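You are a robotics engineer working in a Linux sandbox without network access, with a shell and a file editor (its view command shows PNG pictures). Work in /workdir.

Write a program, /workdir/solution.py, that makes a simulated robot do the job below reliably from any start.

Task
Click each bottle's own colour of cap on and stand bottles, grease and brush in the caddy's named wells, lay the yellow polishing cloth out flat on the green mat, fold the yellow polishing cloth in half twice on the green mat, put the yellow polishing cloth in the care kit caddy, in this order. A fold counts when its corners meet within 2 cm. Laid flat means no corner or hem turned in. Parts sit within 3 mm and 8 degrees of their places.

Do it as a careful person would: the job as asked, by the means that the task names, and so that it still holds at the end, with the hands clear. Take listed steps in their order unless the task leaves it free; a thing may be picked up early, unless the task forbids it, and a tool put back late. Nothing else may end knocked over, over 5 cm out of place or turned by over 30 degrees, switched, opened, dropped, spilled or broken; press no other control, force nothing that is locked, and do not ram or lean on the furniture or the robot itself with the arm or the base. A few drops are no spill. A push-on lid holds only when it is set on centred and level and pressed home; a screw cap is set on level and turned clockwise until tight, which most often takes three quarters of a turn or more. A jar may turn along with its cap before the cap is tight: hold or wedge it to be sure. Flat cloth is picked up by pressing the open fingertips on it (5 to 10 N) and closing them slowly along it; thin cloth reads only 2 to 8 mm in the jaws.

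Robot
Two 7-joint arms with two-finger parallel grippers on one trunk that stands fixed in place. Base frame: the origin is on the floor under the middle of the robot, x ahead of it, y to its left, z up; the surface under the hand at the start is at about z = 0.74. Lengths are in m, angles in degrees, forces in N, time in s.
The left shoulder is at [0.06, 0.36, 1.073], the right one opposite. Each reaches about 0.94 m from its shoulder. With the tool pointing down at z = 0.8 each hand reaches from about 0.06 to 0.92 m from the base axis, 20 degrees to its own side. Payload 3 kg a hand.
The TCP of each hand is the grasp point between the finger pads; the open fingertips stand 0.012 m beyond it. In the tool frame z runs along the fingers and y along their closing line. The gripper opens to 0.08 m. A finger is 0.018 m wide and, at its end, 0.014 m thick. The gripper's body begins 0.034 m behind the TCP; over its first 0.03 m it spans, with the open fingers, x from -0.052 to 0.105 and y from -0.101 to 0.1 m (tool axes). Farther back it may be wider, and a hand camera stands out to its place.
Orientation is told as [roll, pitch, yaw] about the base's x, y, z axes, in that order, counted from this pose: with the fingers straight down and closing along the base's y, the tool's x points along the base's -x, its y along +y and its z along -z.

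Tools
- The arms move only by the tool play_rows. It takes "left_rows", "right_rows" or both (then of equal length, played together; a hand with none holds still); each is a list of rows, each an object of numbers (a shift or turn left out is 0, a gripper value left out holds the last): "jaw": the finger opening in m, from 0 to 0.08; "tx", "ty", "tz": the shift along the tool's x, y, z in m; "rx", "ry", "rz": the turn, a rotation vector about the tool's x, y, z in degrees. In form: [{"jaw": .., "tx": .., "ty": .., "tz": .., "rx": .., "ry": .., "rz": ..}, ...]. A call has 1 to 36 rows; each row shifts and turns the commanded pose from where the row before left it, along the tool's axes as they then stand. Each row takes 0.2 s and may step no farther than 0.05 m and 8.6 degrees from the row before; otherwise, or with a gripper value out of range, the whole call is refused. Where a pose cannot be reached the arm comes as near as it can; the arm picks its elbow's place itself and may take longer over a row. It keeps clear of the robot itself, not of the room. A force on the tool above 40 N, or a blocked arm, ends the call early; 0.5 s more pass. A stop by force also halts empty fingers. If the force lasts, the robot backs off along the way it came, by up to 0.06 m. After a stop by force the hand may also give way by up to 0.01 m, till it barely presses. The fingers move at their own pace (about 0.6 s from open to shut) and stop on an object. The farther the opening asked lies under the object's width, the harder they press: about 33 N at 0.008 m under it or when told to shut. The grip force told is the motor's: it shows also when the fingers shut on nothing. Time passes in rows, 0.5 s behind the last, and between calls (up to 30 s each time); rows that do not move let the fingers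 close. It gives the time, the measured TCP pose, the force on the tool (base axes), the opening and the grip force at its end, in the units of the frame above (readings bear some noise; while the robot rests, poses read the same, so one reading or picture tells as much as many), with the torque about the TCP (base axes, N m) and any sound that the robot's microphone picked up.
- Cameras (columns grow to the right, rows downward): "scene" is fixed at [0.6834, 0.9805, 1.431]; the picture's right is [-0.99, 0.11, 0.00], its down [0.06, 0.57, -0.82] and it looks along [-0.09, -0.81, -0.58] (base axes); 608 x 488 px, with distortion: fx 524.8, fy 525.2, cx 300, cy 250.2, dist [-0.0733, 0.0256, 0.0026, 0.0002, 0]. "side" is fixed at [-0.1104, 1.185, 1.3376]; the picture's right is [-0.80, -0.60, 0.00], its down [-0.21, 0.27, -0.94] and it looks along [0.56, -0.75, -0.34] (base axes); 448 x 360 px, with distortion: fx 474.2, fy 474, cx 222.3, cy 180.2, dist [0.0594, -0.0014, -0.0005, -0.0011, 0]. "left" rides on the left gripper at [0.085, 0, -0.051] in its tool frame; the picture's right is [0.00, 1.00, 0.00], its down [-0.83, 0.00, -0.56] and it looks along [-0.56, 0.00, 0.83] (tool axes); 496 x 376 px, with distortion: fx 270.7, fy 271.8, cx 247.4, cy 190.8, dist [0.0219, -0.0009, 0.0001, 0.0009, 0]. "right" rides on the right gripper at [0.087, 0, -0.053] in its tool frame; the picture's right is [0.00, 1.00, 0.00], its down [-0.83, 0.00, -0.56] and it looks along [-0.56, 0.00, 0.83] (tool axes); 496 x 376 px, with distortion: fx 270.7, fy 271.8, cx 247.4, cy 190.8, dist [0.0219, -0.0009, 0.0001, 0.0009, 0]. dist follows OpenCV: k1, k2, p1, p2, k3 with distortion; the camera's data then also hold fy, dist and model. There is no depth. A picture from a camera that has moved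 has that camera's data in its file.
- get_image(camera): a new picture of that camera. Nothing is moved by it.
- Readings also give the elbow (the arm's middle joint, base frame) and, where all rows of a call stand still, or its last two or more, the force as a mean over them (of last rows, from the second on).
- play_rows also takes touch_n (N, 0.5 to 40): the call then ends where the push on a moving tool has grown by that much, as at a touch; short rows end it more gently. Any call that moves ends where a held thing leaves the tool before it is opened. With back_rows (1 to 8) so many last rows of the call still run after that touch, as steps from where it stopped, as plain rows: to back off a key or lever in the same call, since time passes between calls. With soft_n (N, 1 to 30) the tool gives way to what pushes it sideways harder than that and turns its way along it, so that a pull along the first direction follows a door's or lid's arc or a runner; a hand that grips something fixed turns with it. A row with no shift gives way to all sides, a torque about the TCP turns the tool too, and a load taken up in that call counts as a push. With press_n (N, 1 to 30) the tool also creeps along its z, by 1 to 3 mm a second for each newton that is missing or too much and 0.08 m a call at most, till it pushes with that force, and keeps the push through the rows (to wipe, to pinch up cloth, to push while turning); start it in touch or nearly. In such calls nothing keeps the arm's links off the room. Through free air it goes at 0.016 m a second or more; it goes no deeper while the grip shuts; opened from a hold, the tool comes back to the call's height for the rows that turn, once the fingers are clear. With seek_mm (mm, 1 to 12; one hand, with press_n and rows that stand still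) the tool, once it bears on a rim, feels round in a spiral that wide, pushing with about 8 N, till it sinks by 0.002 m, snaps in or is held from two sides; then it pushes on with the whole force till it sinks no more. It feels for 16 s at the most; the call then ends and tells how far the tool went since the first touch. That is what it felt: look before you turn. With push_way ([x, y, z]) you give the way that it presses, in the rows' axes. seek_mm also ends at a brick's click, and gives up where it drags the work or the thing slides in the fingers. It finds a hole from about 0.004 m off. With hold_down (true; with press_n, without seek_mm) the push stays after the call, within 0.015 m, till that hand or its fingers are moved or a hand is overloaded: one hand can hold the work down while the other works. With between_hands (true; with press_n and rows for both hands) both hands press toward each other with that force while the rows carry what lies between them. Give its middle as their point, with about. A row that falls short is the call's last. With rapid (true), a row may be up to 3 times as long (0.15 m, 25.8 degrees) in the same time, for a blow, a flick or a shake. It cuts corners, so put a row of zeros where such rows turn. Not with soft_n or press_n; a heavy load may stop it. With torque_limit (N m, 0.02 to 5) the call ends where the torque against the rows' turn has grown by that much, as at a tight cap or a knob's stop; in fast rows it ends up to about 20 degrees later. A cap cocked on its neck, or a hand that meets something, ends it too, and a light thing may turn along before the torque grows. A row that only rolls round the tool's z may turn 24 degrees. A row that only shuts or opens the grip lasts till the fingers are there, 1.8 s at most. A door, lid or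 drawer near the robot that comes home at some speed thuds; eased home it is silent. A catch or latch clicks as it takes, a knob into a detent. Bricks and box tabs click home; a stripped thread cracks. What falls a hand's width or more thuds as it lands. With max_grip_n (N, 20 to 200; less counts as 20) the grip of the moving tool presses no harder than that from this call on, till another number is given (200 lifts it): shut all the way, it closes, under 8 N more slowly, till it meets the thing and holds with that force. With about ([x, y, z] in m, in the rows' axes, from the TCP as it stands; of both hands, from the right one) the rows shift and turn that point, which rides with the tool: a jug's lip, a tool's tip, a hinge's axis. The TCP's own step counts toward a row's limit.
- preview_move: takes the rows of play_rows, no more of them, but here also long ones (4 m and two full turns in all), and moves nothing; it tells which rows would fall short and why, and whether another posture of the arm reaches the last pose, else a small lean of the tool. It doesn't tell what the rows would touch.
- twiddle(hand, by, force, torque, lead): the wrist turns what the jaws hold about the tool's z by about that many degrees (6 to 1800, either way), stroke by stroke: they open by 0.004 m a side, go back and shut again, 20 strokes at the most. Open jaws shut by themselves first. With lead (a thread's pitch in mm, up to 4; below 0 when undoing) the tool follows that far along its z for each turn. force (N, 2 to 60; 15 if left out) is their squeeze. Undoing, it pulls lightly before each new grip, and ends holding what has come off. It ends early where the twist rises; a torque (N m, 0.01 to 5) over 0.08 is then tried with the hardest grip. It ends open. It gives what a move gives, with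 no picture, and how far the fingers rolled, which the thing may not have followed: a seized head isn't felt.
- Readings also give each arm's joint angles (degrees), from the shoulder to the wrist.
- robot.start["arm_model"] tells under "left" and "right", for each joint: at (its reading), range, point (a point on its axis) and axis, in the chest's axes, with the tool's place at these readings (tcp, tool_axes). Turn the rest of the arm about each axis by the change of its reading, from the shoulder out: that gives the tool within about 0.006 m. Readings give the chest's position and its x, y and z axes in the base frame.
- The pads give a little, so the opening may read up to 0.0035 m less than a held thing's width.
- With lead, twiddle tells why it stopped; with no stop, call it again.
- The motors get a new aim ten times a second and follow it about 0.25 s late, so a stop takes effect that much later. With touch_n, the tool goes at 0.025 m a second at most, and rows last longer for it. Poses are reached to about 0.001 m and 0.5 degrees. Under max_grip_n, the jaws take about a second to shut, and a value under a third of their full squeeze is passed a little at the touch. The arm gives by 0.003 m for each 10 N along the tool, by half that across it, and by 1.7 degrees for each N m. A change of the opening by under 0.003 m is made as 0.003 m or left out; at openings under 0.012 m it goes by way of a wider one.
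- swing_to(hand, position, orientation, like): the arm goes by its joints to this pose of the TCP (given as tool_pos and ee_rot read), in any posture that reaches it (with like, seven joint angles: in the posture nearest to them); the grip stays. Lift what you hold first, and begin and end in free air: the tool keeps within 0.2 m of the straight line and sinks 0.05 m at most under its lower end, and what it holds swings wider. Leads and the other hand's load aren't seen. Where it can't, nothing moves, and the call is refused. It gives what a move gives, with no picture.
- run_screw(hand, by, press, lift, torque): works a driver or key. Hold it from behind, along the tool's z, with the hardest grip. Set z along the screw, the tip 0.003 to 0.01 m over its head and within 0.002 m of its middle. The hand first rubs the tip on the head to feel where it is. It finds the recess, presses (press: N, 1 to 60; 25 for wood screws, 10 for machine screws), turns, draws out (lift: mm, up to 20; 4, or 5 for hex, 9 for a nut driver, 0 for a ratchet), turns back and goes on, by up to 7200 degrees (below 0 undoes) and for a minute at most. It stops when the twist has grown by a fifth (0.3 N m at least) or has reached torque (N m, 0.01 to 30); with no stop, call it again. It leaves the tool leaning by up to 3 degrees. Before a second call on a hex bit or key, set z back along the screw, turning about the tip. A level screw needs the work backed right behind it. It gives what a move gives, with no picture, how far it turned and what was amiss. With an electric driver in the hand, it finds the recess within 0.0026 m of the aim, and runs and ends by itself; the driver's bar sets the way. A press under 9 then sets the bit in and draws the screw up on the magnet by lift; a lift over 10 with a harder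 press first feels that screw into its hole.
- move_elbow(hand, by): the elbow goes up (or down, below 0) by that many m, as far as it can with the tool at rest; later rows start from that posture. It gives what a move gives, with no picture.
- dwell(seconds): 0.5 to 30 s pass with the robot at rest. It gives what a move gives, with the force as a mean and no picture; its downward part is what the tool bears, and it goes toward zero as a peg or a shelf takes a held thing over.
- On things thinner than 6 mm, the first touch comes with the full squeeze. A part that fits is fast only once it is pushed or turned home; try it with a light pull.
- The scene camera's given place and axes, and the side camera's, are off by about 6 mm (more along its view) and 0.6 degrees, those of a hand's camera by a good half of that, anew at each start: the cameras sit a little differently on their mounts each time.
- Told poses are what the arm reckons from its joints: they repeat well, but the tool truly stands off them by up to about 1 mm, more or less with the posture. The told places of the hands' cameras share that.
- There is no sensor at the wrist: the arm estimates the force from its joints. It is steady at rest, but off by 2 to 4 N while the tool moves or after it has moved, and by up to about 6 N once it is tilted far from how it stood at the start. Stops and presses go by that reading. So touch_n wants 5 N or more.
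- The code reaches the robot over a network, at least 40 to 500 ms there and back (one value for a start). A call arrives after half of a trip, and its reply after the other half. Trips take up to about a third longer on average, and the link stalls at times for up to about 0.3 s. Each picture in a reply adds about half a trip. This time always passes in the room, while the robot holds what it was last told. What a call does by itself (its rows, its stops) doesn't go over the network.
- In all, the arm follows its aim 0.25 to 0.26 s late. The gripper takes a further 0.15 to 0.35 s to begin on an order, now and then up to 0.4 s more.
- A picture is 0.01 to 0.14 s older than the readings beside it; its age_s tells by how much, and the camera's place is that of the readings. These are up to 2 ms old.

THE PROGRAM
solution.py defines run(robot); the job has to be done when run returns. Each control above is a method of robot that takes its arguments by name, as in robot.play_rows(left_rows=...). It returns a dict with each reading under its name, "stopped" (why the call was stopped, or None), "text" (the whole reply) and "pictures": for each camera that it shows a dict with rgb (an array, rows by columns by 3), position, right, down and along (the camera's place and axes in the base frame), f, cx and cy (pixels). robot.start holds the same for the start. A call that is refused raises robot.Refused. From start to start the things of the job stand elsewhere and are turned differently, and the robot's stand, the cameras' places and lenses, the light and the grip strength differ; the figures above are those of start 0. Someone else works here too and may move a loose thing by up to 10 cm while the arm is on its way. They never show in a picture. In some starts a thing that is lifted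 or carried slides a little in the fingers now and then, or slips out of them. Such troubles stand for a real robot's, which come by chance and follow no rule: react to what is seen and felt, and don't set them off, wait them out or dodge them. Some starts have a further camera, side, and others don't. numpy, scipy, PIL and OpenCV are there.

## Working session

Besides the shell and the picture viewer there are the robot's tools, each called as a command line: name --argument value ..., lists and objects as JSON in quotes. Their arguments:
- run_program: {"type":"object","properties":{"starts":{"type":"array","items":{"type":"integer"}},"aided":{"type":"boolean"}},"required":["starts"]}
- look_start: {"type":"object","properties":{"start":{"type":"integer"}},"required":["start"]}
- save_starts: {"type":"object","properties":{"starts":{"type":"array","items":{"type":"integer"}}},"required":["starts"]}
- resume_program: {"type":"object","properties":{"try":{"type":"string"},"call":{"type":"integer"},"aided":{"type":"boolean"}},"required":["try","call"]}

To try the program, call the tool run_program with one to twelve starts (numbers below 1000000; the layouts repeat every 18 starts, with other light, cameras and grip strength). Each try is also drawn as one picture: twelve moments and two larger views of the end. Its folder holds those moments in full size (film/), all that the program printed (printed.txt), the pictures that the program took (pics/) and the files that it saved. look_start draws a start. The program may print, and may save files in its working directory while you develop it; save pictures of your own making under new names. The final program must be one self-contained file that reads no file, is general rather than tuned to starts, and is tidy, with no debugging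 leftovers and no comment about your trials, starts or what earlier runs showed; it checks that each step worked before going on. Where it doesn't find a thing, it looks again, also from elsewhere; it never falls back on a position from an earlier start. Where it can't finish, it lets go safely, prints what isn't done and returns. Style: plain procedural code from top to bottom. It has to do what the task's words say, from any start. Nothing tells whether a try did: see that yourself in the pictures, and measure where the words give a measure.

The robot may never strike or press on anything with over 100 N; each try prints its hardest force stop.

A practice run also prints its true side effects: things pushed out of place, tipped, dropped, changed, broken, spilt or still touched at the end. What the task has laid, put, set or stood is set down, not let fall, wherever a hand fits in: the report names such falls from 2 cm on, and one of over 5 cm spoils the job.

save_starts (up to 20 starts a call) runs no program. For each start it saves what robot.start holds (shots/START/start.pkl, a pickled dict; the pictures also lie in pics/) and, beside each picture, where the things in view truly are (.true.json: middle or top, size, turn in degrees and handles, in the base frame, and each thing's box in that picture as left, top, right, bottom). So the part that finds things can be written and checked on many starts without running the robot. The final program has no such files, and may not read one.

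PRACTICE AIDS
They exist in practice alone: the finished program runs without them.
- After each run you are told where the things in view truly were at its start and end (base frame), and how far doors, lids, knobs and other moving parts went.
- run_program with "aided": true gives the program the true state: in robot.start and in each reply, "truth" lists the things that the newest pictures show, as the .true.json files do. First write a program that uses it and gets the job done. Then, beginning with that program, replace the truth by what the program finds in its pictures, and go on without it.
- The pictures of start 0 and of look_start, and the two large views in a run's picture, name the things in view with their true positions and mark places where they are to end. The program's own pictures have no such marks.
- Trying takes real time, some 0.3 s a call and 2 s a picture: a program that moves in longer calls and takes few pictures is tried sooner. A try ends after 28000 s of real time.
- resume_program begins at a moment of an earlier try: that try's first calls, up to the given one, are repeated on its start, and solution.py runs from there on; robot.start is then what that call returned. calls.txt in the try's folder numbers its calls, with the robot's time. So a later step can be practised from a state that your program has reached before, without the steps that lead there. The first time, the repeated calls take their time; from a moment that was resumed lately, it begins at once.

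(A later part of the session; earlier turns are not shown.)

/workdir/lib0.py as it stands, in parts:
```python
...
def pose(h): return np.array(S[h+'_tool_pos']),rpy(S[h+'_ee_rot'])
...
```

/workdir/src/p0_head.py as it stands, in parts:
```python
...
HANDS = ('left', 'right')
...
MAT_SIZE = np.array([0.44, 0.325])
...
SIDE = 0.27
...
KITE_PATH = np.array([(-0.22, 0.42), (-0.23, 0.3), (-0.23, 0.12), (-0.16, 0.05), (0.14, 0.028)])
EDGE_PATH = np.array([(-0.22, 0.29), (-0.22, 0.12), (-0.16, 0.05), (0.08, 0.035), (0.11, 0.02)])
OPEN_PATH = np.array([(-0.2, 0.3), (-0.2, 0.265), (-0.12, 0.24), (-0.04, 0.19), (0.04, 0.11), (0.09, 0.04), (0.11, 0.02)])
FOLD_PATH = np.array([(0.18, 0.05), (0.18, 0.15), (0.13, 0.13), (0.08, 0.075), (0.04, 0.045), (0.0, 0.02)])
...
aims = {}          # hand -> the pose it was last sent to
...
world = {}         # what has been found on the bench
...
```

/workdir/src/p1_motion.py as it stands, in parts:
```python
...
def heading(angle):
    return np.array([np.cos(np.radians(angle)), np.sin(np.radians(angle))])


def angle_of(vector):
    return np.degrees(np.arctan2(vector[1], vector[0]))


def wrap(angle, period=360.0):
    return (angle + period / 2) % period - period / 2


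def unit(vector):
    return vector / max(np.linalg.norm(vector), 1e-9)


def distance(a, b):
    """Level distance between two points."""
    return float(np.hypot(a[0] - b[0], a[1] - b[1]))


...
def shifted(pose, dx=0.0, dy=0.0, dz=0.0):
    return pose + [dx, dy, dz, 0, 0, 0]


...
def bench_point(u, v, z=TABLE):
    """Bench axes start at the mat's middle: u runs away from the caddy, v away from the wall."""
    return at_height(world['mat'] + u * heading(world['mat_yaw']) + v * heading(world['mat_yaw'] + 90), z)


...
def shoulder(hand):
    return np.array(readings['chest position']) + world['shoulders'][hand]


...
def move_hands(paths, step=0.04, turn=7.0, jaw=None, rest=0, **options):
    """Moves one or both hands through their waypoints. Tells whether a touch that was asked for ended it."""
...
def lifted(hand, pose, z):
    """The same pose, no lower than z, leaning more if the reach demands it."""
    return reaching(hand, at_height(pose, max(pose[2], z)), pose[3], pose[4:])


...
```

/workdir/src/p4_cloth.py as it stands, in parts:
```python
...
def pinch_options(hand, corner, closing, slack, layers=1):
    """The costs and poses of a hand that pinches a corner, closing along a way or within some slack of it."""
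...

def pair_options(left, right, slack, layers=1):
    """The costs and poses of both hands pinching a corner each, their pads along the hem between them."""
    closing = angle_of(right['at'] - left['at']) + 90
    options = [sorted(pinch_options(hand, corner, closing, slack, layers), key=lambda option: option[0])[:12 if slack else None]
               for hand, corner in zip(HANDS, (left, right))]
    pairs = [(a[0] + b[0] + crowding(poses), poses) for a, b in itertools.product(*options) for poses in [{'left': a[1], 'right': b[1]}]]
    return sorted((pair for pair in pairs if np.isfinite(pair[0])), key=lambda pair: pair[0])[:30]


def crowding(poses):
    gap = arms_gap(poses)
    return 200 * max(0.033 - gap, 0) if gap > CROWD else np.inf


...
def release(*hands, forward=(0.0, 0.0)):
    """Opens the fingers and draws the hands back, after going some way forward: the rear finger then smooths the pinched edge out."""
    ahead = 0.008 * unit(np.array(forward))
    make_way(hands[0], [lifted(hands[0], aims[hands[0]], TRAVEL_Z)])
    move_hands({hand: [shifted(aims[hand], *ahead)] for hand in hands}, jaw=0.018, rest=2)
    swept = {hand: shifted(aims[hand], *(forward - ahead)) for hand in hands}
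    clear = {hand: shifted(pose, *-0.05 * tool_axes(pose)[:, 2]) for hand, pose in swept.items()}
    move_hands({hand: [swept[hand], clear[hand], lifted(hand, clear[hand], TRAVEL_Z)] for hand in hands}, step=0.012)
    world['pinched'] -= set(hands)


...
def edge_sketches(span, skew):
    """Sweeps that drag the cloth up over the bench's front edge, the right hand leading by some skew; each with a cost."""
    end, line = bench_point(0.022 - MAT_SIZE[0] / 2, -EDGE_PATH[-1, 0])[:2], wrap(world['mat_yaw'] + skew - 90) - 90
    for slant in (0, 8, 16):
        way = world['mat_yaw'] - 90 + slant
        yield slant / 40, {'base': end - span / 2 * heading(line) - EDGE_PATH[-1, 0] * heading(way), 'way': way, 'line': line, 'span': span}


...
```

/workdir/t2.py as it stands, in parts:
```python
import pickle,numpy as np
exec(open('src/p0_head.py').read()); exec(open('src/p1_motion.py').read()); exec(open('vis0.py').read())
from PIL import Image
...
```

```bash
cd /workdir && cat src/p3_parts.py; python3 t22.py ABCDE 2>&1 | cut -c1-190
```

```text
# ---------------------------------------------------------------- looking about

def viewpoint(hand, target, span, yaws=range(-90, 91, 30), tilts=(-20, -10, 0, 10, 20, 30)):
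    """The cost and the pose of a hand whose camera looks at a point from a span away; None if there is none."""
    options = []
    for turn, tilt in itertools.product(yaws, tilts):
        axes = tool_axes(tilted(target, bearing(hand, target) + turn, tilt))
        pose = tilted(target - axes @ (span * SIGHT_LINE + CAMERA_AT), bearing(hand, target) + turn, tilt)
        if can_reach(hand, pose) and distance(pose, shoulder(hand)) > 0.25 and room_gap(pose) > 0.03 and unhindered(hand, pose):
            options.append(((tilt - tilts[0]) / 20 + abs(turn) / 60 + 2 * distance(pose, shoulder(hand)), pose))
    return cheapest(options)


def look_at(target, span, hands=HANDS, **choices):
    """Takes a picture of a point with the hand that does it most easily."""
    options = [(option, hand) for hand in hands for option in [viewpoint(hand, target, span, **choices)] if option]
    if not options:
        raise Trouble('no camera can be brought over that place')
    (_, pose), hand = min(options, key=lambda option: option[0][0])
    travel(hand, pose, CARRY_Z if hand in world['held'] else TRAVEL_Z, jaw=None if hand in world['held'] else 0.08)
    return look(hand)


def note_heaps(view):
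    """Keeps a height map of the crumpled fabric on the bench."""
    free, *colours = from_above(view, world['heap_grid'], TABLE + 0.02, 'free', *world['heaps'])
    seen = (free > 0.5) & (np.linalg.norm(world['heap_grid'] - view['at'][:2], axis=2) < 1.2 * (view['at'][2] - TABLE))
    for heights, colour in zip(world['heaps'].values(), colours):
        mask = cv2.morphologyEx((colour > 0.5).astype(np.uint8), cv2.MORPH_CLOSE, disc(2))
        mask = cv2.morphologyEx(mask, cv2.MORPH_OPEN, disc(1))
        heights[seen] = np.minimum(0.012 * cv2.distanceTransform(mask, cv2.DIST_L2, 3), 0.065)[seen]


def note_things(view, wanted=None):
    """Takes in where a view shows the caddy and the loose parts. Gives the names of those seen."""
    seen = set()
    if view['camera'] in world['held']:
        view = hiding(view, skin(*held_part(view['camera'])), 8)
    found = find_caddy(view, view_middle(view), min(view['at'][2] - TABLE, 0.33))
    if found:
        world['caddy'] = found[0]
        world['parts'].update({name: well_place(name) for name in world['stowed']})
        seen.add('caddy')
    for name in PARTS:
        gone = name in world['stowed'] or name in [held[0] for held in world['held'].values()]
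        if not gone and not world['capped'].get(name.removesuffix(' cap') if name.endswith(' cap') else None):
            fit = find_part(view, name)
            if fit and (fit[0] > 0.7 or name == wanted or name not in world['parts']):
                world['parts'][name] = fit[1:]
                seen.add(name)
        if name in world['parts'] and (name in seen or name in world['stowed']):
            view = hiding(view, skin(name, *world['parts'][name]))
    return seen


def search(*names):
    """Looks over the bench, from more and more places, till the named things have all been seen."""
    missing = set(names)
    hands = [hand for hand in HANDS if hand in world['held']] or HANDS
    for count, (u, v, span) in enumerate(LOOKOUTS):
        try:
            view = look_at(bench_point(u, v), span, hands)
        except Trouble as trouble:
            print(f'Could not look at the bench from one place: {trouble}.')
            continue
        note_heaps(view)
        missing -= note_things(view)
        if not missing and (count or len(names) == 1):
            return
    raise Trouble('could not find the ' + ' or the '.join(sorted(missing)))


def calibrate(hand):
    """Learns how a hand's camera sits on its mount by looking at the caddy's labels from several sides."""
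    sightings = []
    for turn, span in ((0, 0.27), (-70, 0.2), (-150, 0.24), (70, 0.2)):
        target = at_height(caddy_points(world['caddy'], (0.0, -0.035)), CADDY_TOP)
        turns = [(turn + slack) * (1 if hand == 'left' else -1) for slack in (0, 20, -20)]
        if viewpoint(hand, target, span, turns, (0, 10)):
            view = look_at(target, span, [hand], yaws=turns, tilts=(0, 10))
            found = find_caddy(view, target)
            if found:
                world['caddy'] = found[0]
                sightings.append((view, found[1]))
    mount, error = fit_mount(sightings, world['caddy']) if len(sightings) > 2 else (None, np.inf)
    if error > 0.7:
        raise Trouble('the views of the caddy do not agree')
    mounts[hand] = mount


def clutter(*but):
    """Points on everything that stands on the bench, but for the named parts and heaps."""
    local = make_grid(np.zeros(2), 0, *CADDY_SIZE / 2, 0.009).reshape(-1, 2)
    local = local[np.abs(local - TRAY).max(axis=1) > 0.083]
    points = [np.column_stack([caddy_points(world['caddy'], local), np.full(len(local), CADDY_TOP)])]
    points += [skin(name, *place) for name, place in world['parts'].items() if name not in but]
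    points += [np.dstack([world['heap_grid'], TABLE + heights])[heights > 0]
               for colour, heights in world['heaps'].items() if colour not in but]
    return np.concatenate(points)


# ---------------------------------------------------------------- handling the parts

def well_place(name):
    return at_height(caddy_points(world['caddy'], WELLS[name]), CADDY_FLOOR), world['caddy'][2] + 90


def seat_place(bottle):
    return world['parts'][bottle][0] + [0, 0, PARTS[bottle]['seat']], 0.0


def grip_height(name):
    """How far above its foot a part is gripped: a capped bottle by its cap, an open one under its shoulder."""
    if 'seat' in PARTS[name] and not world['capped'].get(name):
        return part_height(name) - 0.028
    return 0.0345 if name in ('brush', 'grease') else part_height(name) - 0.003


def grip_width(name):
    return 2 * (CAP_RADIUS if world['capped'].get(name) else PARTS[name]['sections'][0][1][0][1])


def pose_for(hand, name, place, slack, tilts=(0,), but=()):
    """The cost and the pose of a hand that holds a part at a place, with some slack in its jaws; or None."""
    foot, yaw = place
    yaws = (yaw, yaw + 180) if name == 'brush' else world['mat_yaw'] + np.arange(0, 360, 10)
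    heights = [world['held'][hand][1]] if hand in world['held'] else grip_height(name) + np.array([0.0, 0.0045])
    points, own = clutter(name, *but), skin(name, foot, yaw)
    return cheapest((cost + rank, pose) for rank, height in enumerate(heights)
                    for cost, pose in poses_at(hand, foot + [0, 0, height], yaws, grip_width(name) + slack, points, tilts, own))


def held_part(hand):
    """The name, foot and yaw of the part in a hand."""
    name, height = world['held'][hand][:2]
    return name, measured(hand)[0] - [0, 0, height], aims[hand][3]


def hover(hand, pose):
    travel(hand, make_pose(at_height(pose, CARRY_Z if hand in world['held'] else TRAVEL_Z - 0.02), pose[3], pose[4:]),
           CARRY_Z if hand in world['held'] else TRAVEL_Z, jaw=None if hand in world['held'] else 0.06)


def aim_at(hand, wanted, plan):
    """Hovers over a planned pose and looks again, till the plan stands. Gives the pose and the last view."""
    for _ in range(4):
        option = plan()
        if option is None:
            raise Trouble(f'the {hand} hand has no way to the {wanted}')
        hover(hand, option[1])
        view = look(hand)
        note_heaps(hiding(view, skin(*held_part(hand)), 8) if hand in world['held'] else view)
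        check_hold(hand)
        if wanted not in note_things(view, wanted):
            search(wanted)
            continue
        option = plan()
        if option and distance(option[1], aims[hand]) < 0.02 and abs(option[1][3] - aims[hand][3]) < 25:
            return option[1], view
    raise Trouble(f'the {wanted} is not where it was seen')


def check_hold(hand):
    if hand in world['held'] and abs(width(hand) - world['held'][hand][2]) > 0.004:
        raise Trouble(f"the {world['held'][hand][0]} has slipped")


def come_over(hand, pose, clear):
    move(hand, make_pose(at_height(pose, aims[hand][2]), pose[3], pose[4:]), shifted(pose, dz=clear), step=0.025)


def lower(hand, pose, clear, beyond, force=5):
    """Goes down to some way above a pose, then on past it till something is touched. Gives how far above it that was."""
    come_over(hand, pose, clear)
    move(hand, shifted(pose, dz=-beyond), step=0.004, touch_n=force)
    return measured(hand)[0][2] - pose[2]


def pick(hand, name, tilts=(0,)):
    pose, _ = aim_at(hand, name, lambda: pose_for(hand, name, world['parts'][name], 0.016, tilts))
    foot = world['parts'][name][0]
    set_jaws([hand], grip_width(name) + 0.016)
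    if lower(hand, pose, part_height(name) - grip_height(name) + TIP + 0.006, 0.0, 7) > 0.003:
        raise Trouble(f'the fingers met something over the {name}')
    set_jaws([hand], 0.0, max_grip_n=40)
    if abs(width(hand) - grip_width(name)) > 0.004:
        raise Trouble(f'the {name} is not in the fingers')
    world['held'][hand] = name, measured(hand)[0][2] - foot[2], width(hand), pose[4:] @ heading(pose[3])
    del world['parts'][name]
    move(hand, shifted(pose, dz=0.03), step=0.015)
    check_hold(hand)


def let_go(hand):
    """Opens the fingers a little and draws the hand straight up."""
    name, foot, yaw = held_part(hand)
    set_jaws([hand], min(width(hand) + 0.012, 0.08))
    del world['held'][hand]
    if name in loose_parts():
        world['parts'][name] = foot, yaw
    move(hand, shifted(aims[hand], dz=0.03), lifted(hand, shifted(aims[hand], dz=0.03), TRAVEL_Z), step=0.025)


def free_spot(hand, name, tilt, for_hands):
    """A pose in which to set a part down with room round it, where the given hands can take it again."""
    spots = make_grid(bench_point(-0.18, -0.09), world['mat_yaw'], 0.2, 0.18, 0.02).reshape(-1, 2)
    points = clutter(name)
    room = np.array([np.linalg.norm(points[:, :2] - spot, axis=1).min() for spot in spots])
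    far = np.array([max(distance(spot, shoulder(other)) for other in for_hands) for spot in spots])
    for spot in spots[np.argsort(3 * np.maximum(far - 0.76, 0) + 0.05 * far - np.minimum(room, 0.09))]:
        level = all(floor_at(spot + 0.025 * heading(angle)) == floor_at(spot) != CADDY_FLOOR for angle in range(0, 360, 45))
        option = level and pose_for(hand, name, (at_height(spot, floor_at(spot)), bearing(hand, spot)), 0.016, (tilt,))
        if option:
            return option[1]
    raise Trouble(f'there is no room for the {name}')


def set_down(hand, for_hands):
    name, _, _, tilt = world['held'][hand]
    pose = free_spot(hand, name, tilt, for_hands)
    hover(hand, pose)
    check_hold(hand)
    lower(hand, pose, 0.02, 0.008)
    let_go(hand)


def hand_for(name, place, but=()):
    """The hand that can take a part to a place. Moves it, or a bottle in its way, if neither can as things stand."""
    for _ in range(4):
        takes = {hand: pose_for(hand, name, world['parts'][name], 0.016) for hand in HANDS}
        puts = {hand: pose_for(hand, name, place(), 0.012, but=but) for hand in HANDS}
        costs = {hand: takes[hand][0] + puts[hand][0] for hand in HANDS if takes[hand] and puts[hand]}
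        if costs:
            return min(costs, key=costs.get)
        foot = world['parts'][name][0]
        near = [bottle for bottle in BOTTLES if bottle != name and bottle not in world['stowed']
                and distance(world['parts'][bottle][0], foot) < 0.1]
        if but and any(takes.values()):
            shift(but[0], [hand for hand in HANDS if takes[hand]][:1])
        elif near and not any(takes.values()):
            shift(min(near, key=lambda bottle: distance(world['parts'][bottle][0], foot)), ['left'])
        else:
            shift(name, [hand for hand in HANDS if puts[hand]][:1] or HANDS)
    raise Trouble(f'no hand can take the {name} to its place')


def shift(name, for_hands):
    """Moves a part to a free spot within easy reach of the given hands."""
    tilts = (0, 10, -10, 20, -20, -30)
    takes = {hand: pose_for(hand, name, world['parts'][name], 0.016, tilts) for hand in HANDS}
    costs = {hand: takes[hand][0] + 2 * (hand not in for_hands) for hand in HANDS if takes[hand]}
    if not costs:
        raise Trouble(f'no hand can get at the {name}')
    hand = min(costs, key=costs.get)
    pick(hand, name, tilts)
    set_down(hand, for_hands)


def click_cap(bottle):
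    cap = bottle + ' cap'
    hand = hand_for(cap, lambda: seat_place(bottle), [bottle])
    pick(hand, cap)
    pose, _ = aim_at(hand, bottle, lambda: pose_for(hand, cap, seat_place(bottle), 0.012, but=[bottle]))
    above = lower(hand, pose, 0.025, 0.004)
    if above > 0.006:
        raise Trouble(f'the {cap} stopped on the nozzle')
    if 'snap' not in readings['text']:
        move(hand, shifted(pose, dz=-0.01), step=0.002, touch_n=18)
    if 'snap' not in readings['text']:
        raise Trouble(f'the {cap} did not click')
    world['capped'][bottle] = True
    let_go(hand)


def into_well(hand, name):
    """Lowers the held part into its well, feeling for it if the part meets the rim. Tells whether it is in."""
    depth = CADDY_TOP - CADDY_FLOOR
    pose, _ = aim_at(hand, 'caddy', lambda: pose_for(hand, name, well_place(name), 0.012))
    come_over(hand, pose, depth + (0.05 if name in ('brush', 'grease') else 0.02))
    note_things(look(hand))
    check_hold(hand)
    foot, yaw = well_place(name)
    pose = make_pose(at_height(foot, pose[2]), pose[3] + (name == 'brush') * wrap(yaw - pose[3], 180))
    come_over(hand, pose, depth + 0.008)
    if move(hand, shifted(pose, dz=depth - 0.005), step=0.0015, touch_n=5):
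        call('play_rows', **{hand + '_rows': [{}] * 3}, press_n=7, seek_mm=4)
        aims[hand] = measured_pose(hand)
    move(hand, make_pose(at_height(aims[hand], pose[2] - 0.004), pose[3]), step=0.004, touch_n=6)
    return measured(hand)[0][2] < pose[2] + 0.006


def stand_in_well(name):
    hand = hand_for(name, lambda: well_place(name))
    pick(hand, name)
    if not any(into_well(hand, name) for _ in range(3)):
        raise Trouble(f'the {name} does not go into its well')
    let_go(hand)
    world['stowed'].add(name)
    view = look(hand)
    note_things(view)
    score, foot, _ = fit_part(view, name, *well_place(name))
    if score < 0.45 or distance(foot, well_place(name)[0]) > 0.004:
        world['stowed'].remove(name)
        raise Trouble(f'the {name} does not stand in its well')


def back_off():
    """Parts the hands a little and raises them, the left one first, in case the arms hinder each other."""
    for hand in HANDS:
        try:
            move(hand, lifted(hand, shifted(aims[hand], *0.03 * unit((shoulder(hand) - shoulder(OTHER[hand]))[:2])), aims[hand][2] + 0.04), step=0.015)
        except Trouble as trouble:
            print(f'The {hand} arm could not back off: {trouble}.')


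def recover():
    """After a mishap: sets down what is held, and brings the empty hands up."""
    aims.update({hand: measured_pose(hand) for hand in HANDS})
    put_cloth_down()
    for hand in HANDS:
        if hand in world['held']:
            set_jaws([hand], 0.0)
        if hand in world['held'] and width(hand) > 0.008:
            world['held'][hand] = (*world['held'][hand][:2], width(hand), world['held'][hand][3])
            set_down(hand, [hand])
        world['held'].pop(hand, None)
        if aims[hand][2] < TRAVEL_Z - 0.03:
            set_jaws([hand], min(width(hand) + 0.015, 0.08))
            move(hand, lifted(hand, aims[hand], TRAVEL_Z), step=0.02)
== A
     pinch ['r(-0.413,-0.209,0.794 y28 l0)']
  laid l(-0.183,0.623,1.100 y15 l0) r(-0.215,-0.140,0.770 y15 l1) ['right']
     pinch ['l(-0.079,0.099,0.796 y-121 l0)']
     plan base [-0.069  0.047] way -90 line -160 span 0.274 L[0. 0.] R[180.   0.] gap 0.048 lean [0, 9] 0.5s
     ['rel', 'release'] ['left', 'right'] arms 0.105 room 0.034 over 0.020 l(0.060,-0.056,0.900 y-160 l4) r(-0.202,-0.149,0.900 y20 l5)
  side l(0.060,-0.056,0.900 y-160 l4) r(-0.202,-0.149,0.900 y20 l5) []
   [(np.float64(8.2), [array([-0.2 , -0.11]), array([ 0.07, -0.01])]), (np.float64(0.0), [array([0.07, 0.16]), array([-0.2 ,  0.16])]), (np.float64(2.8), [array([-0.2 ,  0.16]), array([-0.2 
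     pinch ['l(0.064,0.159,0.796 y0 l0)', 'r(-0.188,0.159,0.797 y-0 l12)']
     plan base [-0.102 -0.004] way -74 line -180 span 0.252 L[180.   0.] R[180.  12.] gap 0.030 lean [21, 12] 0.7s
     ['rel', 'release'] ['left', 'right'] arms 0.072 room 0.015 over 0.034 l(0.054,-0.134,0.900 y0 l22) r(-0.197,-0.148,0.900 y0 l12)
  hem True
     pinch ['l(-0.017,0.159,0.796 y16 l0)', 'r(-0.261,0.089,0.794 y16 l0)']
     plan base [-0.101 -0.004] way -74 line -180 span 0.254 L[180.   0.] R[180.  12.] gap 0.031 lean [21, 12] 0.7s
     ['rel', 'release'] ['left', 'right'] arms 0.072 room 0.015 over 0.006 l(0.058,-0.118,0.762 y0 l21) r(-0.196,-0.118,0.762 y0 l12)
     ['rel', 'release'] ['left', 'right'] arms 0.073 room 0.015 over 0.035 l(0.056,-0.135,0.900 y0 l22) r(-0.197,-0.148,0.900 y0 l12)
  relay True
  fold1 False
     pinch ['l(-0.016,0.159,0.796 y16 l0)', 'r(-0.260,0.089,0.794 y16 l0)']
     plan base [-0.101 -0.004] way -74 line -180 span 0.254 L[180.   0.] R[180.  12.] gap 0.031 lean [21, 12] 0.7s
     ['rel', 'release'] ['left', 'right'] arms 0.072 room 0.015 over 0.006 l(0.058,-0.118,0.762 y0 l21) r(-0.196,-0.118,0.762 y0 l12)
     ['rel', 'release'] ['left', 'right'] arms 0.073 room 0.015 over 0.035 l(0.056,-0.135,0.900 y0 l22) r(-0.197,-0.148,0.900 y0 l12)
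  turn
     pinch ['r(-0.227,-0.048,0.794 y61 l0)']
     l(-0.183,0.623,1.100 y15 l0)
  stow []
     l(-0.204,0.276,1.100 y-45 l0)
  time 6.9
== B
     pinch ['r(-0.413,-0.209,0.794 y28 l0)']
  laid l(-0.106,0.543,1.100 y15 l0) r(-0.200,-0.140,0.770 y15 l1) ['right']
     pinch ['l(-0.092,0.113,0.796 y-115 l0)']
     plan base [-0.069  0.047] way -90 line -160 span 0.274 L[0. 0.] R[180.   0.] gap 0.039 lean [0, 17] 0.5s
  side l(0.060,-0.056,0.900 y-160 l0) r(-0.199,-0.150,0.900 y20 l1) []
   [(np.float64(8.2), [array([-0.2 , -0.11]), array([ 0.07, -0.01])]), (np.float64(0.0), [array([0.07, 0.16]), array([-0.2 ,  0.16])]), (np.float64(2.8), [array([-0.2 ,  0.16]), array([-0.2 
     pinch ['l(0.064,0.159,0.796 y0 l0)', 'r(-0.189,0.159,0.798 y-0 l18)']
     plan base [-0.102 -0.004] way -74 line -180 span 0.253 L[180.  24.] R[180.  18.] gap 0.033 lean [24, 18] 0.7s
     ['rel', 'release'] ['left', 'right'] arms 0.118 room 0.014 over 0.032 l(0.079,-0.140,0.900 y0 l18) r(-0.202,-0.148,0.900 y0 l18)
  hem True
     pinch ['l(-0.017,0.159,0.796 y16 l0)', 'r(-0.261,0.089,0.794 y16 l0)']
     plan base [-0.101 -0.004] way -74 line -180 span 0.254 L[180.  24.] R[180.  18.] gap 0.033 lean [24, 18] 0.7s
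     ['rel', 'release'] ['left', 'right'] arms 0.118 room 0.014 over 0.033 l(0.080,-0.140,0.900 y0 l18) r(-0.202,-0.148,0.900 y0 l18)
  relay True
  fold1 False
     pinch ['l(-0.016,0.159,0.796 y16 l0)', 'r(-0.260,0.089,0.794 y16 l0)']
     plan base [-0.101 -0.004] way -74 line -180 span 0.254 L[180.  24.] R[180.  18.] gap 0.033 lean [24, 18] 0.7s
     ['rel', 'release'] ['left', 'right'] arms 0.118 room 0.014 over 0.033 l(0.080,-0.140,0.900 y0 l18) r(-0.202,-0.148,0.900 y0 l18)
  turn
     pinch ['r(-0.227,-0.048,0.794 y61 l0)']
     l(-0.106,0.543,1.100 y15 l0)
  stow []
     ['make_way', 'park'] ['left'] arms 0.010 room 0.252 over 0.000 l(-0.261,0.233,1.100 y-45 l0)
     l(-0.261,0.233,1.100 y-45 l0)
  time 7.1
== C
     pinch ['r(-0.413,-0.209,0.794 y28 l0)']
  laid l(-0.155,0.543,1.100 y15 l0) r(-0.250,-0.140,0.770 y180 l1) ['right']
     pinch ['l(-0.142,0.113,0.796 y-115 l0)']
     plan base [-0.084  0.046] way -82 line -160 span 0.274 L[0. 0.] R[180.   0.] gap 0.042 lean [0, 18] 0.6s
     ['rel', 'release'] ['left', 'right'] arms 0.119 room 0.019 over 0.007 l(0.065,-0.056,0.900 y-160 l0) r(-0.208,-0.149,0.900 y20 l18)
  side l(0.065,-0.056,0.900 y-160 l0) r(-0.208,-0.149,0.900 y20 l18) []
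   [(np.float64(8.2), [array([-0.2 , -0.11]), array([ 0.07, -0.01])]), (np.float64(0.0), [array([0.07, 0.16]), array([-0.2 ,  0.16])]), (np.float64(2.8), [array([-0.2 ,  0.16]), array([-0.2 
     pinch ['l(0.064,-0.007,0.796 y20 l0)', 'r(-0.190,-0.105,0.798 y20 l24)']
     plan base [-0.062 -0.   ] way -90 line -180 span 0.272 L[180.   6.] R[180.  12.] gap 0.030 lean [11, 33] 0.8s
     ['rel', 'release'] ['left', 'right'] arms 0.081 room 0.011 over 0.025 l(0.069,-0.141,0.900 y0 l13) r(-0.213,-0.150,0.900 y0 l18)
  hem True
     pinch ['l(0.064,-0.134,0.798 y-180 l24)', 'r(-0.190,-0.134,0.798 y15 l24)']
     plan base [-0.071  0.   ] way -90 line -180 span 0.254 L[0. 0.] R[180.   0.] gap 0.032 lean [6, 32] 0.8s
     ['lay_by_two', 'follow'] ['left', 'right'] arms 0.012 room 0.039 over 0.000 l(0.056,0.220,1.032 y-180 l0) r(-0.198,0.220,1.032 y0 l32)
     ['rel', 'release'] ['left', 'right'] arms 0.063 room 0.010 over 0.027 l(0.052,-0.146,0.900 y-180 l10) r(-0.213,-0.149,0.900 y0 l18)
  relay True
  fold1 True
     pinch ['l(0.056,0.134,0.796 y-0 l0)', 'r(-0.199,0.134,0.799 y180 l30)']
     plan base [-0.07 -0.  ] way -90 line -180 span 0.255 L[180.   0.] R[360.   0.] gap 0.033 lean [6, 32] 0.8s
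     ['rel', 'release'] ['left', 'right'] arms 0.046 room 0.035 over 0.027 l(0.053,-0.146,0.900 y0 l10) r(-0.213,-0.149,0.900 y180 l18)
  turn
     pinch ['r(-0.202,-0.005,0.798 y15 l18)']
     l(-0.155,0.543,1.100 y15 l0)
  stow []
     pinch ['l(-0.006,-0.136,0.796 y-181 l0)']
     plan base [-0.099  0.041] way -82 line -160 span 0.244 L[0. 0.] R[180.   0.] gap 0.033 lean [0, 18] 0.6s
     ['rel', 'release'] ['left', 'right'] arms 0.097 room 0.019 over 0.007 l(0.037,-0.066,0.900 y-160 l0) r(-0.208,-0.149,0.900 y20 l18)
     l(0.037,-0.066,0.900 y-160 l0)
  time 7.6
== D
     pinch ['r(-0.413,-0.209,0.794 y28 l0)']
  laid l(-0.106,0.593,1.100 y15 l0) r(-0.205,-0.140,0.770 y15 l1) ['right']
     pinch ['l(-0.085,0.107,0.796 y-118 l0)']
     plan base [-0.069  0.047] way -90 line -160 span 0.274 L[0. 0.] R[180.   0.] gap 0.046 lean [0, 13] 0.5s
  side l(0.060,-0.056,0.900 y-160 l0) r(-0.201,-0.150,0.900 y20 l3) []
   [(np.float64(8.2), [array([-0.2 , -0.11]), array([ 0.07, -0.01])]), (np.float64(0.0), [array([0.07, 0.16]), array([-0.2 ,  0.16])]), (np.float64(2.8), [array([-0.2 ,  0.16]), array([-0.2 
     pinch ['l(0.064,0.159,0.797 y0 l6)', 'r(-0.188,0.159,0.797 y0 l12)']
     plan base [-0.102 -0.004] way -74 line -180 span 0.253 L[180.   6.] R[180.  18.] gap 0.035 lean [8, 18] 0.7s
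     ['rel', 'release'] ['left', 'right'] arms 0.093 room 0.009 over 0.007 l(0.057,-0.118,0.762 y0 l8) r(-0.196,-0.118,0.762 y0 l18)
     ['rel', 'release'] ['left', 'right'] arms 0.093 room 0.014 over 0.035 l(0.065,-0.142,0.900 y0 l14) r(-0.202,-0.148,0.900 y0 l18)
  hem True
     pinch ['l(-0.017,0.159,0.796 y16 l0)', 'r(-0.261,0.089,0.794 y16 l0)']
     plan base [-0.101 -0.004] way -74 line -180 span 0.254 L[180.   6.] R[180.  18.] gap 0.036 lean [8, 18] 0.7s
     ['rel', 'release'] ['left', 'right'] arms 0.093 room 0.014 over 0.033 l(0.066,-0.141,0.900 y0 l14) r(-0.202,-0.148,0.900 y0 l18)
  relay True
  fold1 False
     pinch ['l(-0.016,0.159,0.796 y16 l0)', 'r(-0.260,0.089,0.794 y16 l0)']
     plan base [-0.101 -0.004] way -74 line -180 span 0.254 L[180.   6.] R[180.  18.] gap 0.036 lean [8, 18] 0.7s
     ['rel', 'release'] ['left', 'right'] arms 0.093 room 0.014 over 0.033 l(0.066,-0.141,0.900 y0 l14) r(-0.202,-0.148,0.900 y0 l18)
  turn
     pinch ['r(-0.227,-0.048,0.794 y61 l0)']
     l(-0.106,0.593,1.100 y15 l0)
  stow []
     l(-0.204,0.226,1.100 y-45 l0)
  time 7.0
== E
     pinch ['r(-0.415,-0.209,0.795 y43 l6)']
  laid l(-0.410,0.542,1.100 y0 l0) r(-0.160,-0.140,0.770 y15 l0) ['right']
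     pinch ['l(-0.255,0.118,0.794 y-68 l0)']
     no plan
     plan base [-0.074  0.006] way -0 line -90 span 0.274 L[0. 0.] R[0. 0.] gap 0.107 lean [23, 0] 1.2s
     ['rel', 'release'] ['left', 'right'] arms 0.121 room 0.010 over 0.033 l(0.059,0.152,0.900 y-90 l23) r(0.076,-0.131,0.900 y-90 l0)
  side l(0.059,0.152,0.900 y-90 l23) r(0.076,-0.131,0.900 y-90 l0) []
   [(np.float64(8.2), [array([ 0.04, -0.13]), array([0.04, 0.16])]), (np.float64(0.0), [array([-0.13,  0.22]), array([-0.22, -0.04])]), (np.float64(2.8), [array([-0.22, -0.04]), array([ 0.04
     pinch ['l(-0.127,0.207,0.794 y-110 l0)', 'r(-0.213,-0.030,0.796 y70 l0)']
     no plan
     plan base [-0.074  0.018] way -0 line -90 span 0.252 L[0. 0.] R[180.   0.] gap 0.102 lean [23, 0] 1.2s
     ['rel', 'release'] ['left', 'right'] arms 0.138 room 0.010 over 0.033 l(0.059,0.153,0.900 y-90 l23) r(0.076,-0.108,0.900 y90 l0)
  hem True
     pinch ['l(-0.208,0.145,0.796 y-90 l0)', 'r(-0.208,-0.109,0.796 y90 l0)']
     no plan
     plan base [-0.074  0.018] way -0 line -90 span 0.254 L[0. 0.] R[180.   0.] gap 0.104 lean [22, 0] 1.2s
     ['rel', 'release'] ['left', 'right'] arms 0.139 room 0.012 over 0.006 l(0.044,0.145,0.762 y-90 l22) r(0.044,-0.109,0.762 y90 l0)
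     ['rel', 'release'] ['left', 'right'] arms 0.138 room 0.012 over 0.034 l(0.059,0.154,0.900 y-90 l22) r(0.076,-0.109,0.900 y90 l0)
  relay True
  fold1 True
     pinch ['l(-0.208,0.145,0.796 y-90 l0)', 'r(-0.208,-0.109,0.796 y90 l0)']
     fold base [-0.028  0.018] way -180 line -90 span 0.257 L[-1.42108547e-14  0.00000000e+00] R[180.   0.] l(-0.027,0.147,0.900 y-90 l1) r(-0.026,-0.110,0.900 y90 l0)
  turn
     plan base [-0.014  0.09 ] way -180 line -90 span 0.105 L[ 0. 18.] R[180.  12.] gap 0.037 lean [18, 12] 1.5s
     r(-0.079,0.090,0.814 y90 l0)
  fold2
     pinch ['l(-0.209,0.144,0.797 y-90 l12)', 'r(-0.209,0.036,0.797 y90 l12)']
     fold base [-0.029  0.082] way -180 line -90 span 0.108 L[2.84217094e-14 1.20000000e+01] R[180.  12.] l(-0.032,0.146,0.900 y-90 l12) r(-0.032,0.018,0.900 y90 l12)
  stow [np.float64(-90.00000000000007), np.float64(-180.0)]
     pinch ['r(-0.146,0.082,0.796 y90 l0)']
     r(-0.418,0.086,0.900 y0 l0)
  time 10.6
```

```bash
cd /workdir && cp -r src src_bak5 && python3 - <<'E'
import re
p='src/p4_cloth.py'; s=open(p).read()
old=s[s.index('def pair_options'):s.index('def crowding')]
new='''def pair_options(left, right, slack, layers=1):
    """The costs and poses of both hands pinching a corner each, their pads along the hem and their cameras best outside."""
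    line, options = unit(right['at'] - left['at']), []
    for hand, corner, inward in zip(HANDS, (left, right), (line, -line)):
        own = [(cost + 1.5 * (heading(pose[3]) @ inward < 0), pose) for cost, pose in pinch_options(hand, corner, angle_of(line) + 90, slack, layers)]
        options.append(sorted(own, key=lambda option: option[0])[:12 if slack else None])
    pairs = [(a[0] + b[0] + crowding(poses), poses) for a, b in itertools.product(*options) for poses in [{'left': a[1], 'right': b[1]}]]
    return sorted((pair for pair in pairs if np.isfinite(pair[0])), key=lambda pair: pair[0])[:30]


'''
s=s.replace(old,new)
s=s.replace("swept = {hand: shifted(aims[hand], *(forward - ahead)) for hand in hands}","swept = {hand: lifted(hand, shifted(aims[hand], *(forward - ahead)), 0.0) for hand in hands}")
s=s.replace("move_hands({hand: [shifted(aims[hand], *ahead)] for hand in hands}, jaw=0.018, rest=2)","move_hands({hand: [lifted(hand, shifted(aims[hand], *ahead), 0.0)] for hand in hands}, jaw=0.018, rest=2)")
s=s.replace("""    end, line = bench_point(0.022 - MAT_SIZE[0] / 2, -EDGE_PATH[-1, 0])[:2], wrap(world['mat_yaw'] + skew - 90) - 90
""","""    margin = np.interp(distance(bench_point(-MAT_SIZE[0] / 2, SIDE / 2), shoulder('right')), (0.8, 0.83), (0.022, 0.007))
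    end, line = bench_point(margin - MAT_SIZE[0] / 2, -EDGE_PATH[-1, 0])[:2], wrap(world['mat_yaw'] + skew - 90) - 90
""")
s=s.replace("yield slant / 40,","yield slant / 8,")
open(p,'w').write(s)
p='src/p0_head.py'; s=open(p).read()
s=s.replace("(0.08, 0.035), (0.11, 0.02)])\nOPEN","(0.09, 0.035), (0.12, 0.02)])\nOPEN")
open(p,'w').write(s)
E
sed -i "s/print('  ',\[(round(f,1).*whole_hems(CL\[0\])\]); //" t22.py; python3 t22.py ABCD 2>&1 | cut -c1-170
```

```text
== A
     pinch ['r(-0.413,-0.209,0.794 y28 l0)']
  laid l(-0.183,0.623,1.100 y15 l0) r(-0.215,-0.140,0.770 y15 l1) ['right']
     pinch ['l(-0.079,0.099,0.796 y-121 l0)']
     plan base [-0.069  0.047] way -90 line -160 span 0.274 L[0. 0.] R[180.   0.] gap 0.048 lean [0, 9] 0.5s
  side l(0.055,-0.060,0.900 y-160 l9) r(-0.205,-0.159,0.900 y20 l8) []
     pinch ['l(0.064,0.149,0.796 y-180 l0)', 'r(-0.188,0.149,0.797 y0 l12)']
     plan base [-0.105 -0.005] way -74 line -180 span 0.252 L[0. 0.] R[180.  12.] gap 0.031 lean [24, 12] 0.6s
     ['rel', 'release'] ['left', 'right'] arms 0.041 room -0.069 over 0.028 l(0.036,-0.120,0.900 y-180 l74) r(-0.197,-0.158,0.900 y0 l12)
  hem True
     pinch ['l(-0.020,0.159,0.796 y-164 l0)', 'r(-0.264,0.089,0.794 y16 l0)']
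     plan base [-0.104 -0.005] way -74 line -180 span 0.254 L[0. 0.] R[180.  12.] gap 0.032 lean [25, 12] 0.5s
     ['rel', 'release'] ['left', 'right'] arms 0.060 room 0.000 over 0.000 l(0.058,-0.128,0.762 y-180 l29) r(-0.196,-0.128,0.762 y0 l12)
     ['rel', 'release'] ['left', 'right'] arms 0.042 room -0.070 over 0.027 l(0.037,-0.120,0.900 y-180 l75) r(-0.197,-0.158,0.900 y0 l12)
  relay True
  fold1 False
     pinch ['l(-0.019,0.159,0.796 y-164 l0)', 'r(-0.263,0.089,0.794 y16 l0)']
     plan base [-0.104 -0.005] way -74 line -180 span 0.254 L[0. 0.] R[180.  12.] gap 0.032 lean [25, 12] 0.5s
     ['rel', 'release'] ['left', 'right'] arms 0.060 room 0.000 over 0.000 l(0.058,-0.128,0.762 y-180 l29) r(-0.196,-0.128,0.762 y0 l12)
     ['rel', 'release'] ['left', 'right'] arms 0.042 room -0.070 over 0.027 l(0.037,-0.120,0.900 y-180 l75) r(-0.197,-0.158,0.900 y0 l12)
  turn
     pinch ['r(-0.229,-0.048,0.794 y61 l0)']
     l(-0.183,0.623,1.100 y15 l0)
  stow []
     l(-0.204,0.276,1.100 y-45 l0)
  time 6.1
== B
     pinch ['r(-0.413,-0.209,0.794 y28 l0)']
  laid l(-0.106,0.543,1.100 y15 l0) r(-0.200,-0.140,0.770 y15 l1) ['right']
     pinch ['l(-0.092,0.113,0.796 y-115 l0)']
     plan base [-0.069  0.047] way -90 line -160 span 0.274 L[0. 0.] R[180.   0.] gap 0.039 lean [0, 17] 0.4s
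  side l(0.060,-0.066,0.900 y-160 l0) r(-0.201,-0.160,0.900 y20 l3) []
     pinch ['l(0.064,0.149,0.796 y-180 l0)', 'r(-0.189,0.149,0.798 y0 l18)']
     plan base [-0.105 -0.005] way -74 line -180 span 0.253 L[ 0. 24.] R[180.  18.] gap 0.035 lean [24, 18] 0.6s
     ['lay_by_two', 'follow'] ['left', 'right'] arms 0.040 room 0.000 over 0.000 l(0.055,-0.120,0.762 y-180 l18) r(-0.198,-0.120,0.762 y0 l18)
  hem True
     pinch ['l(-0.020,0.159,0.796 y-164 l0)', 'r(-0.264,0.089,0.794 y16 l0)']
     plan base [-0.071 -0.   ] way -90 line -180 span 0.254 L[ 0. 24.] R[180.   0.] gap 0.017 lean [24, 17] 0.6s
  relay True
  fold1 True
     pinch ['l(0.056,0.134,0.796 y-180 l0)', 'r(-0.199,0.134,0.798 y0 l18)']
     fold base [-0.071 -0.046] way -270 line -180 span 0.257 L[0. 0.] R[180.  18.] l(0.057,-0.048,0.900 y-180 l0) r(-0.215,-0.048,0.900 y0 l18)
  turn
     plan base [-0.086 -0.054] way -250 line -160 span 0.105 L[ 0. 18.] R[180.  18.] gap 0.033 lean [18, 24] 1.5s
     l(-0.108,0.007,0.814 y-160 l0)
  fold2
     pinch ['l(-0.102,0.148,0.798 y-160 l18)', 'r(-0.204,0.111,0.798 y20 l18)']
     fold base [-0.084 -0.037] way -250 line -160 span 0.108 L[ 0. 18.] R[180.  18.] l(-0.019,-0.010,0.900 y-160 l18) r(-0.155,-0.058,0.900 y20 l24)
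  stow [np.float64(-295.0), np.float64(-204.99999999999991)]
     pinch ['l(-0.124,0.073,0.796 y20 l0)']
     l(-0.418,0.087,0.900 y-0 l0)
  time 7.5
== C
     pinch ['r(-0.413,-0.209,0.794 y28 l0)']
  laid l(-0.155,0.543,1.100 y15 l0) r(-0.250,-0.140,0.770 y180 l1) ['right']
     pinch ['l(-0.142,0.113,0.796 y-115 l0)']
     plan base [-0.084  0.047] way -90 line -160 span 0.274 L[0. 0.] R[180.   0.] gap 0.062 lean [0, 27] 0.5s
  side l(0.045,-0.066,0.900 y-160 l0) r(-0.225,-0.159,0.900 y20 l14) []
     pinch ['l(0.049,0.149,0.796 y-180 l0)', 'r(-0.204,0.149,0.799 y180 l30)']
     plan base [-0.12  -0.005] way -74 line -180 span 0.253 L[ 0. 18.] R[360.  24.] gap 0.035 lean [18, 24] 0.6s
  hem True
     pinch ['l(-0.034,0.159,0.796 y-164 l0)', 'r(-0.279,0.089,0.794 y16 l0)']
     plan base [-0.086 -0.   ] way -90 line -180 span 0.254 L[0. 0.] R[180.   0.] gap 0.022 lean [5, 27] 0.6s
     ['lay_by_two', 'follow'] ['left', 'right'] arms 0.010 room 0.045 over 0.000 l(0.041,0.220,1.032 y-180 l0) r(-0.213,0.220,1.032 y0 l27)
  relay True
  fold1 True
     pinch ['l(0.041,0.134,0.796 y-180 l0)', 'r(-0.214,0.134,0.798 y180 l24)']
     fold base [-0.086 -0.046] way -270 line -180 span 0.257 L[2.84217094e-14 0.00000000e+00] R[360.  24.] l(0.042,-0.048,0.900 y-180 l0) r(-0.235,-0.048,0.900 y180 l24)
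  turn
     plan base [-0.152  0.048] way -90 line -180 span 0.105 L[ 0. 18.] R[180.  18.] gap 0.011 lean [18, 18] 1.4s
     l(-0.152,-0.017,0.814 y0 l0)
  fold2
     pinch ['l(-0.098,-0.147,0.798 y-180 l24)', 'r(-0.206,-0.147,0.798 y-0 l18)']
     fold base [-0.16   0.033] way -90 line -180 span 0.108 L[5.68434189e-14 2.40000000e+01] R[180.  18.] l(-0.085,0.030,0.900 y-180 l24) r(-0.230,0.030,0.900 y0 l18)
  stow [np.float64(-134.99999999999994), np.float64(-45.0)]
     pinch ['l(-0.160,-0.084,0.796 y-0 l0)']
     l(-0.453,0.052,0.900 y-90 l0)
  time 7.0
== D
     pinch ['r(-0.413,-0.209,0.794 y28 l0)']
  laid l(-0.106,0.593,1.100 y15 l0) r(-0.205,-0.140,0.770 y15 l1) ['right']
     pinch ['l(-0.085,0.107,0.796 y-118 l0)']
     plan base [-0.069  0.047] way -90 line -160 span 0.274 L[0. 0.] R[180.   0.] gap 0.046 lean [0, 13] 0.4s
  side l(0.060,-0.066,0.900 y-160 l0) r(-0.202,-0.159,0.900 y20 l5) []
     pinch ['l(0.064,0.149,0.797 y-180 l6)', 'r(-0.188,0.149,0.797 y0 l12)']
     plan base [-0.105 -0.005] way -74 line -180 span 0.253 L[0. 6.] R[180.  18.] gap 0.036 lean [10, 18] 0.7s
     ['lay_by_two', 'follow'] ['left', 'right'] arms 0.039 room 0.000 over 0.000 l(0.055,-0.120,0.762 y-180 l10) r(-0.198,-0.120,0.762 y0 l18)
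  hem True
     pinch ['l(-0.020,0.159,0.796 y-164 l0)', 'r(-0.264,0.089,0.794 y16 l0)']
     plan base [-0.104 -0.005] way -74 line -180 span 0.254 L[0. 6.] R[180.  18.] gap 0.037 lean [10, 18] 0.7s
     ['lay_by_two', 'follow'] ['left', 'right'] arms 0.040 room 0.000 over 0.000 l(0.056,-0.120,0.762 y-180 l10) r(-0.198,-0.120,0.762 y0 l18)
  relay True
  fold1 False
     pinch ['l(-0.019,0.159,0.796 y-164 l0)', 'r(-0.263,0.089,0.794 y16 l0)']
     plan base [-0.104 -0.005] way -74 line -180 span 0.254 L[0. 6.] R[180.  18.] gap 0.037 lean [10, 18] 0.7s
     ['lay_by_two', 'follow'] ['left', 'right'] arms 0.040 room 0.000 over 0.000 l(0.056,-0.120,0.762 y-180 l10) r(-0.198,-0.120,0.762 y0 l18)
  turn
     pinch ['r(-0.229,-0.048,0.794 y61 l0)']
     l(-0.106,0.593,1.100 y15 l0)
  stow []
     l(-0.204,0.226,1.100 y-45 l0)
  time 6.8
```

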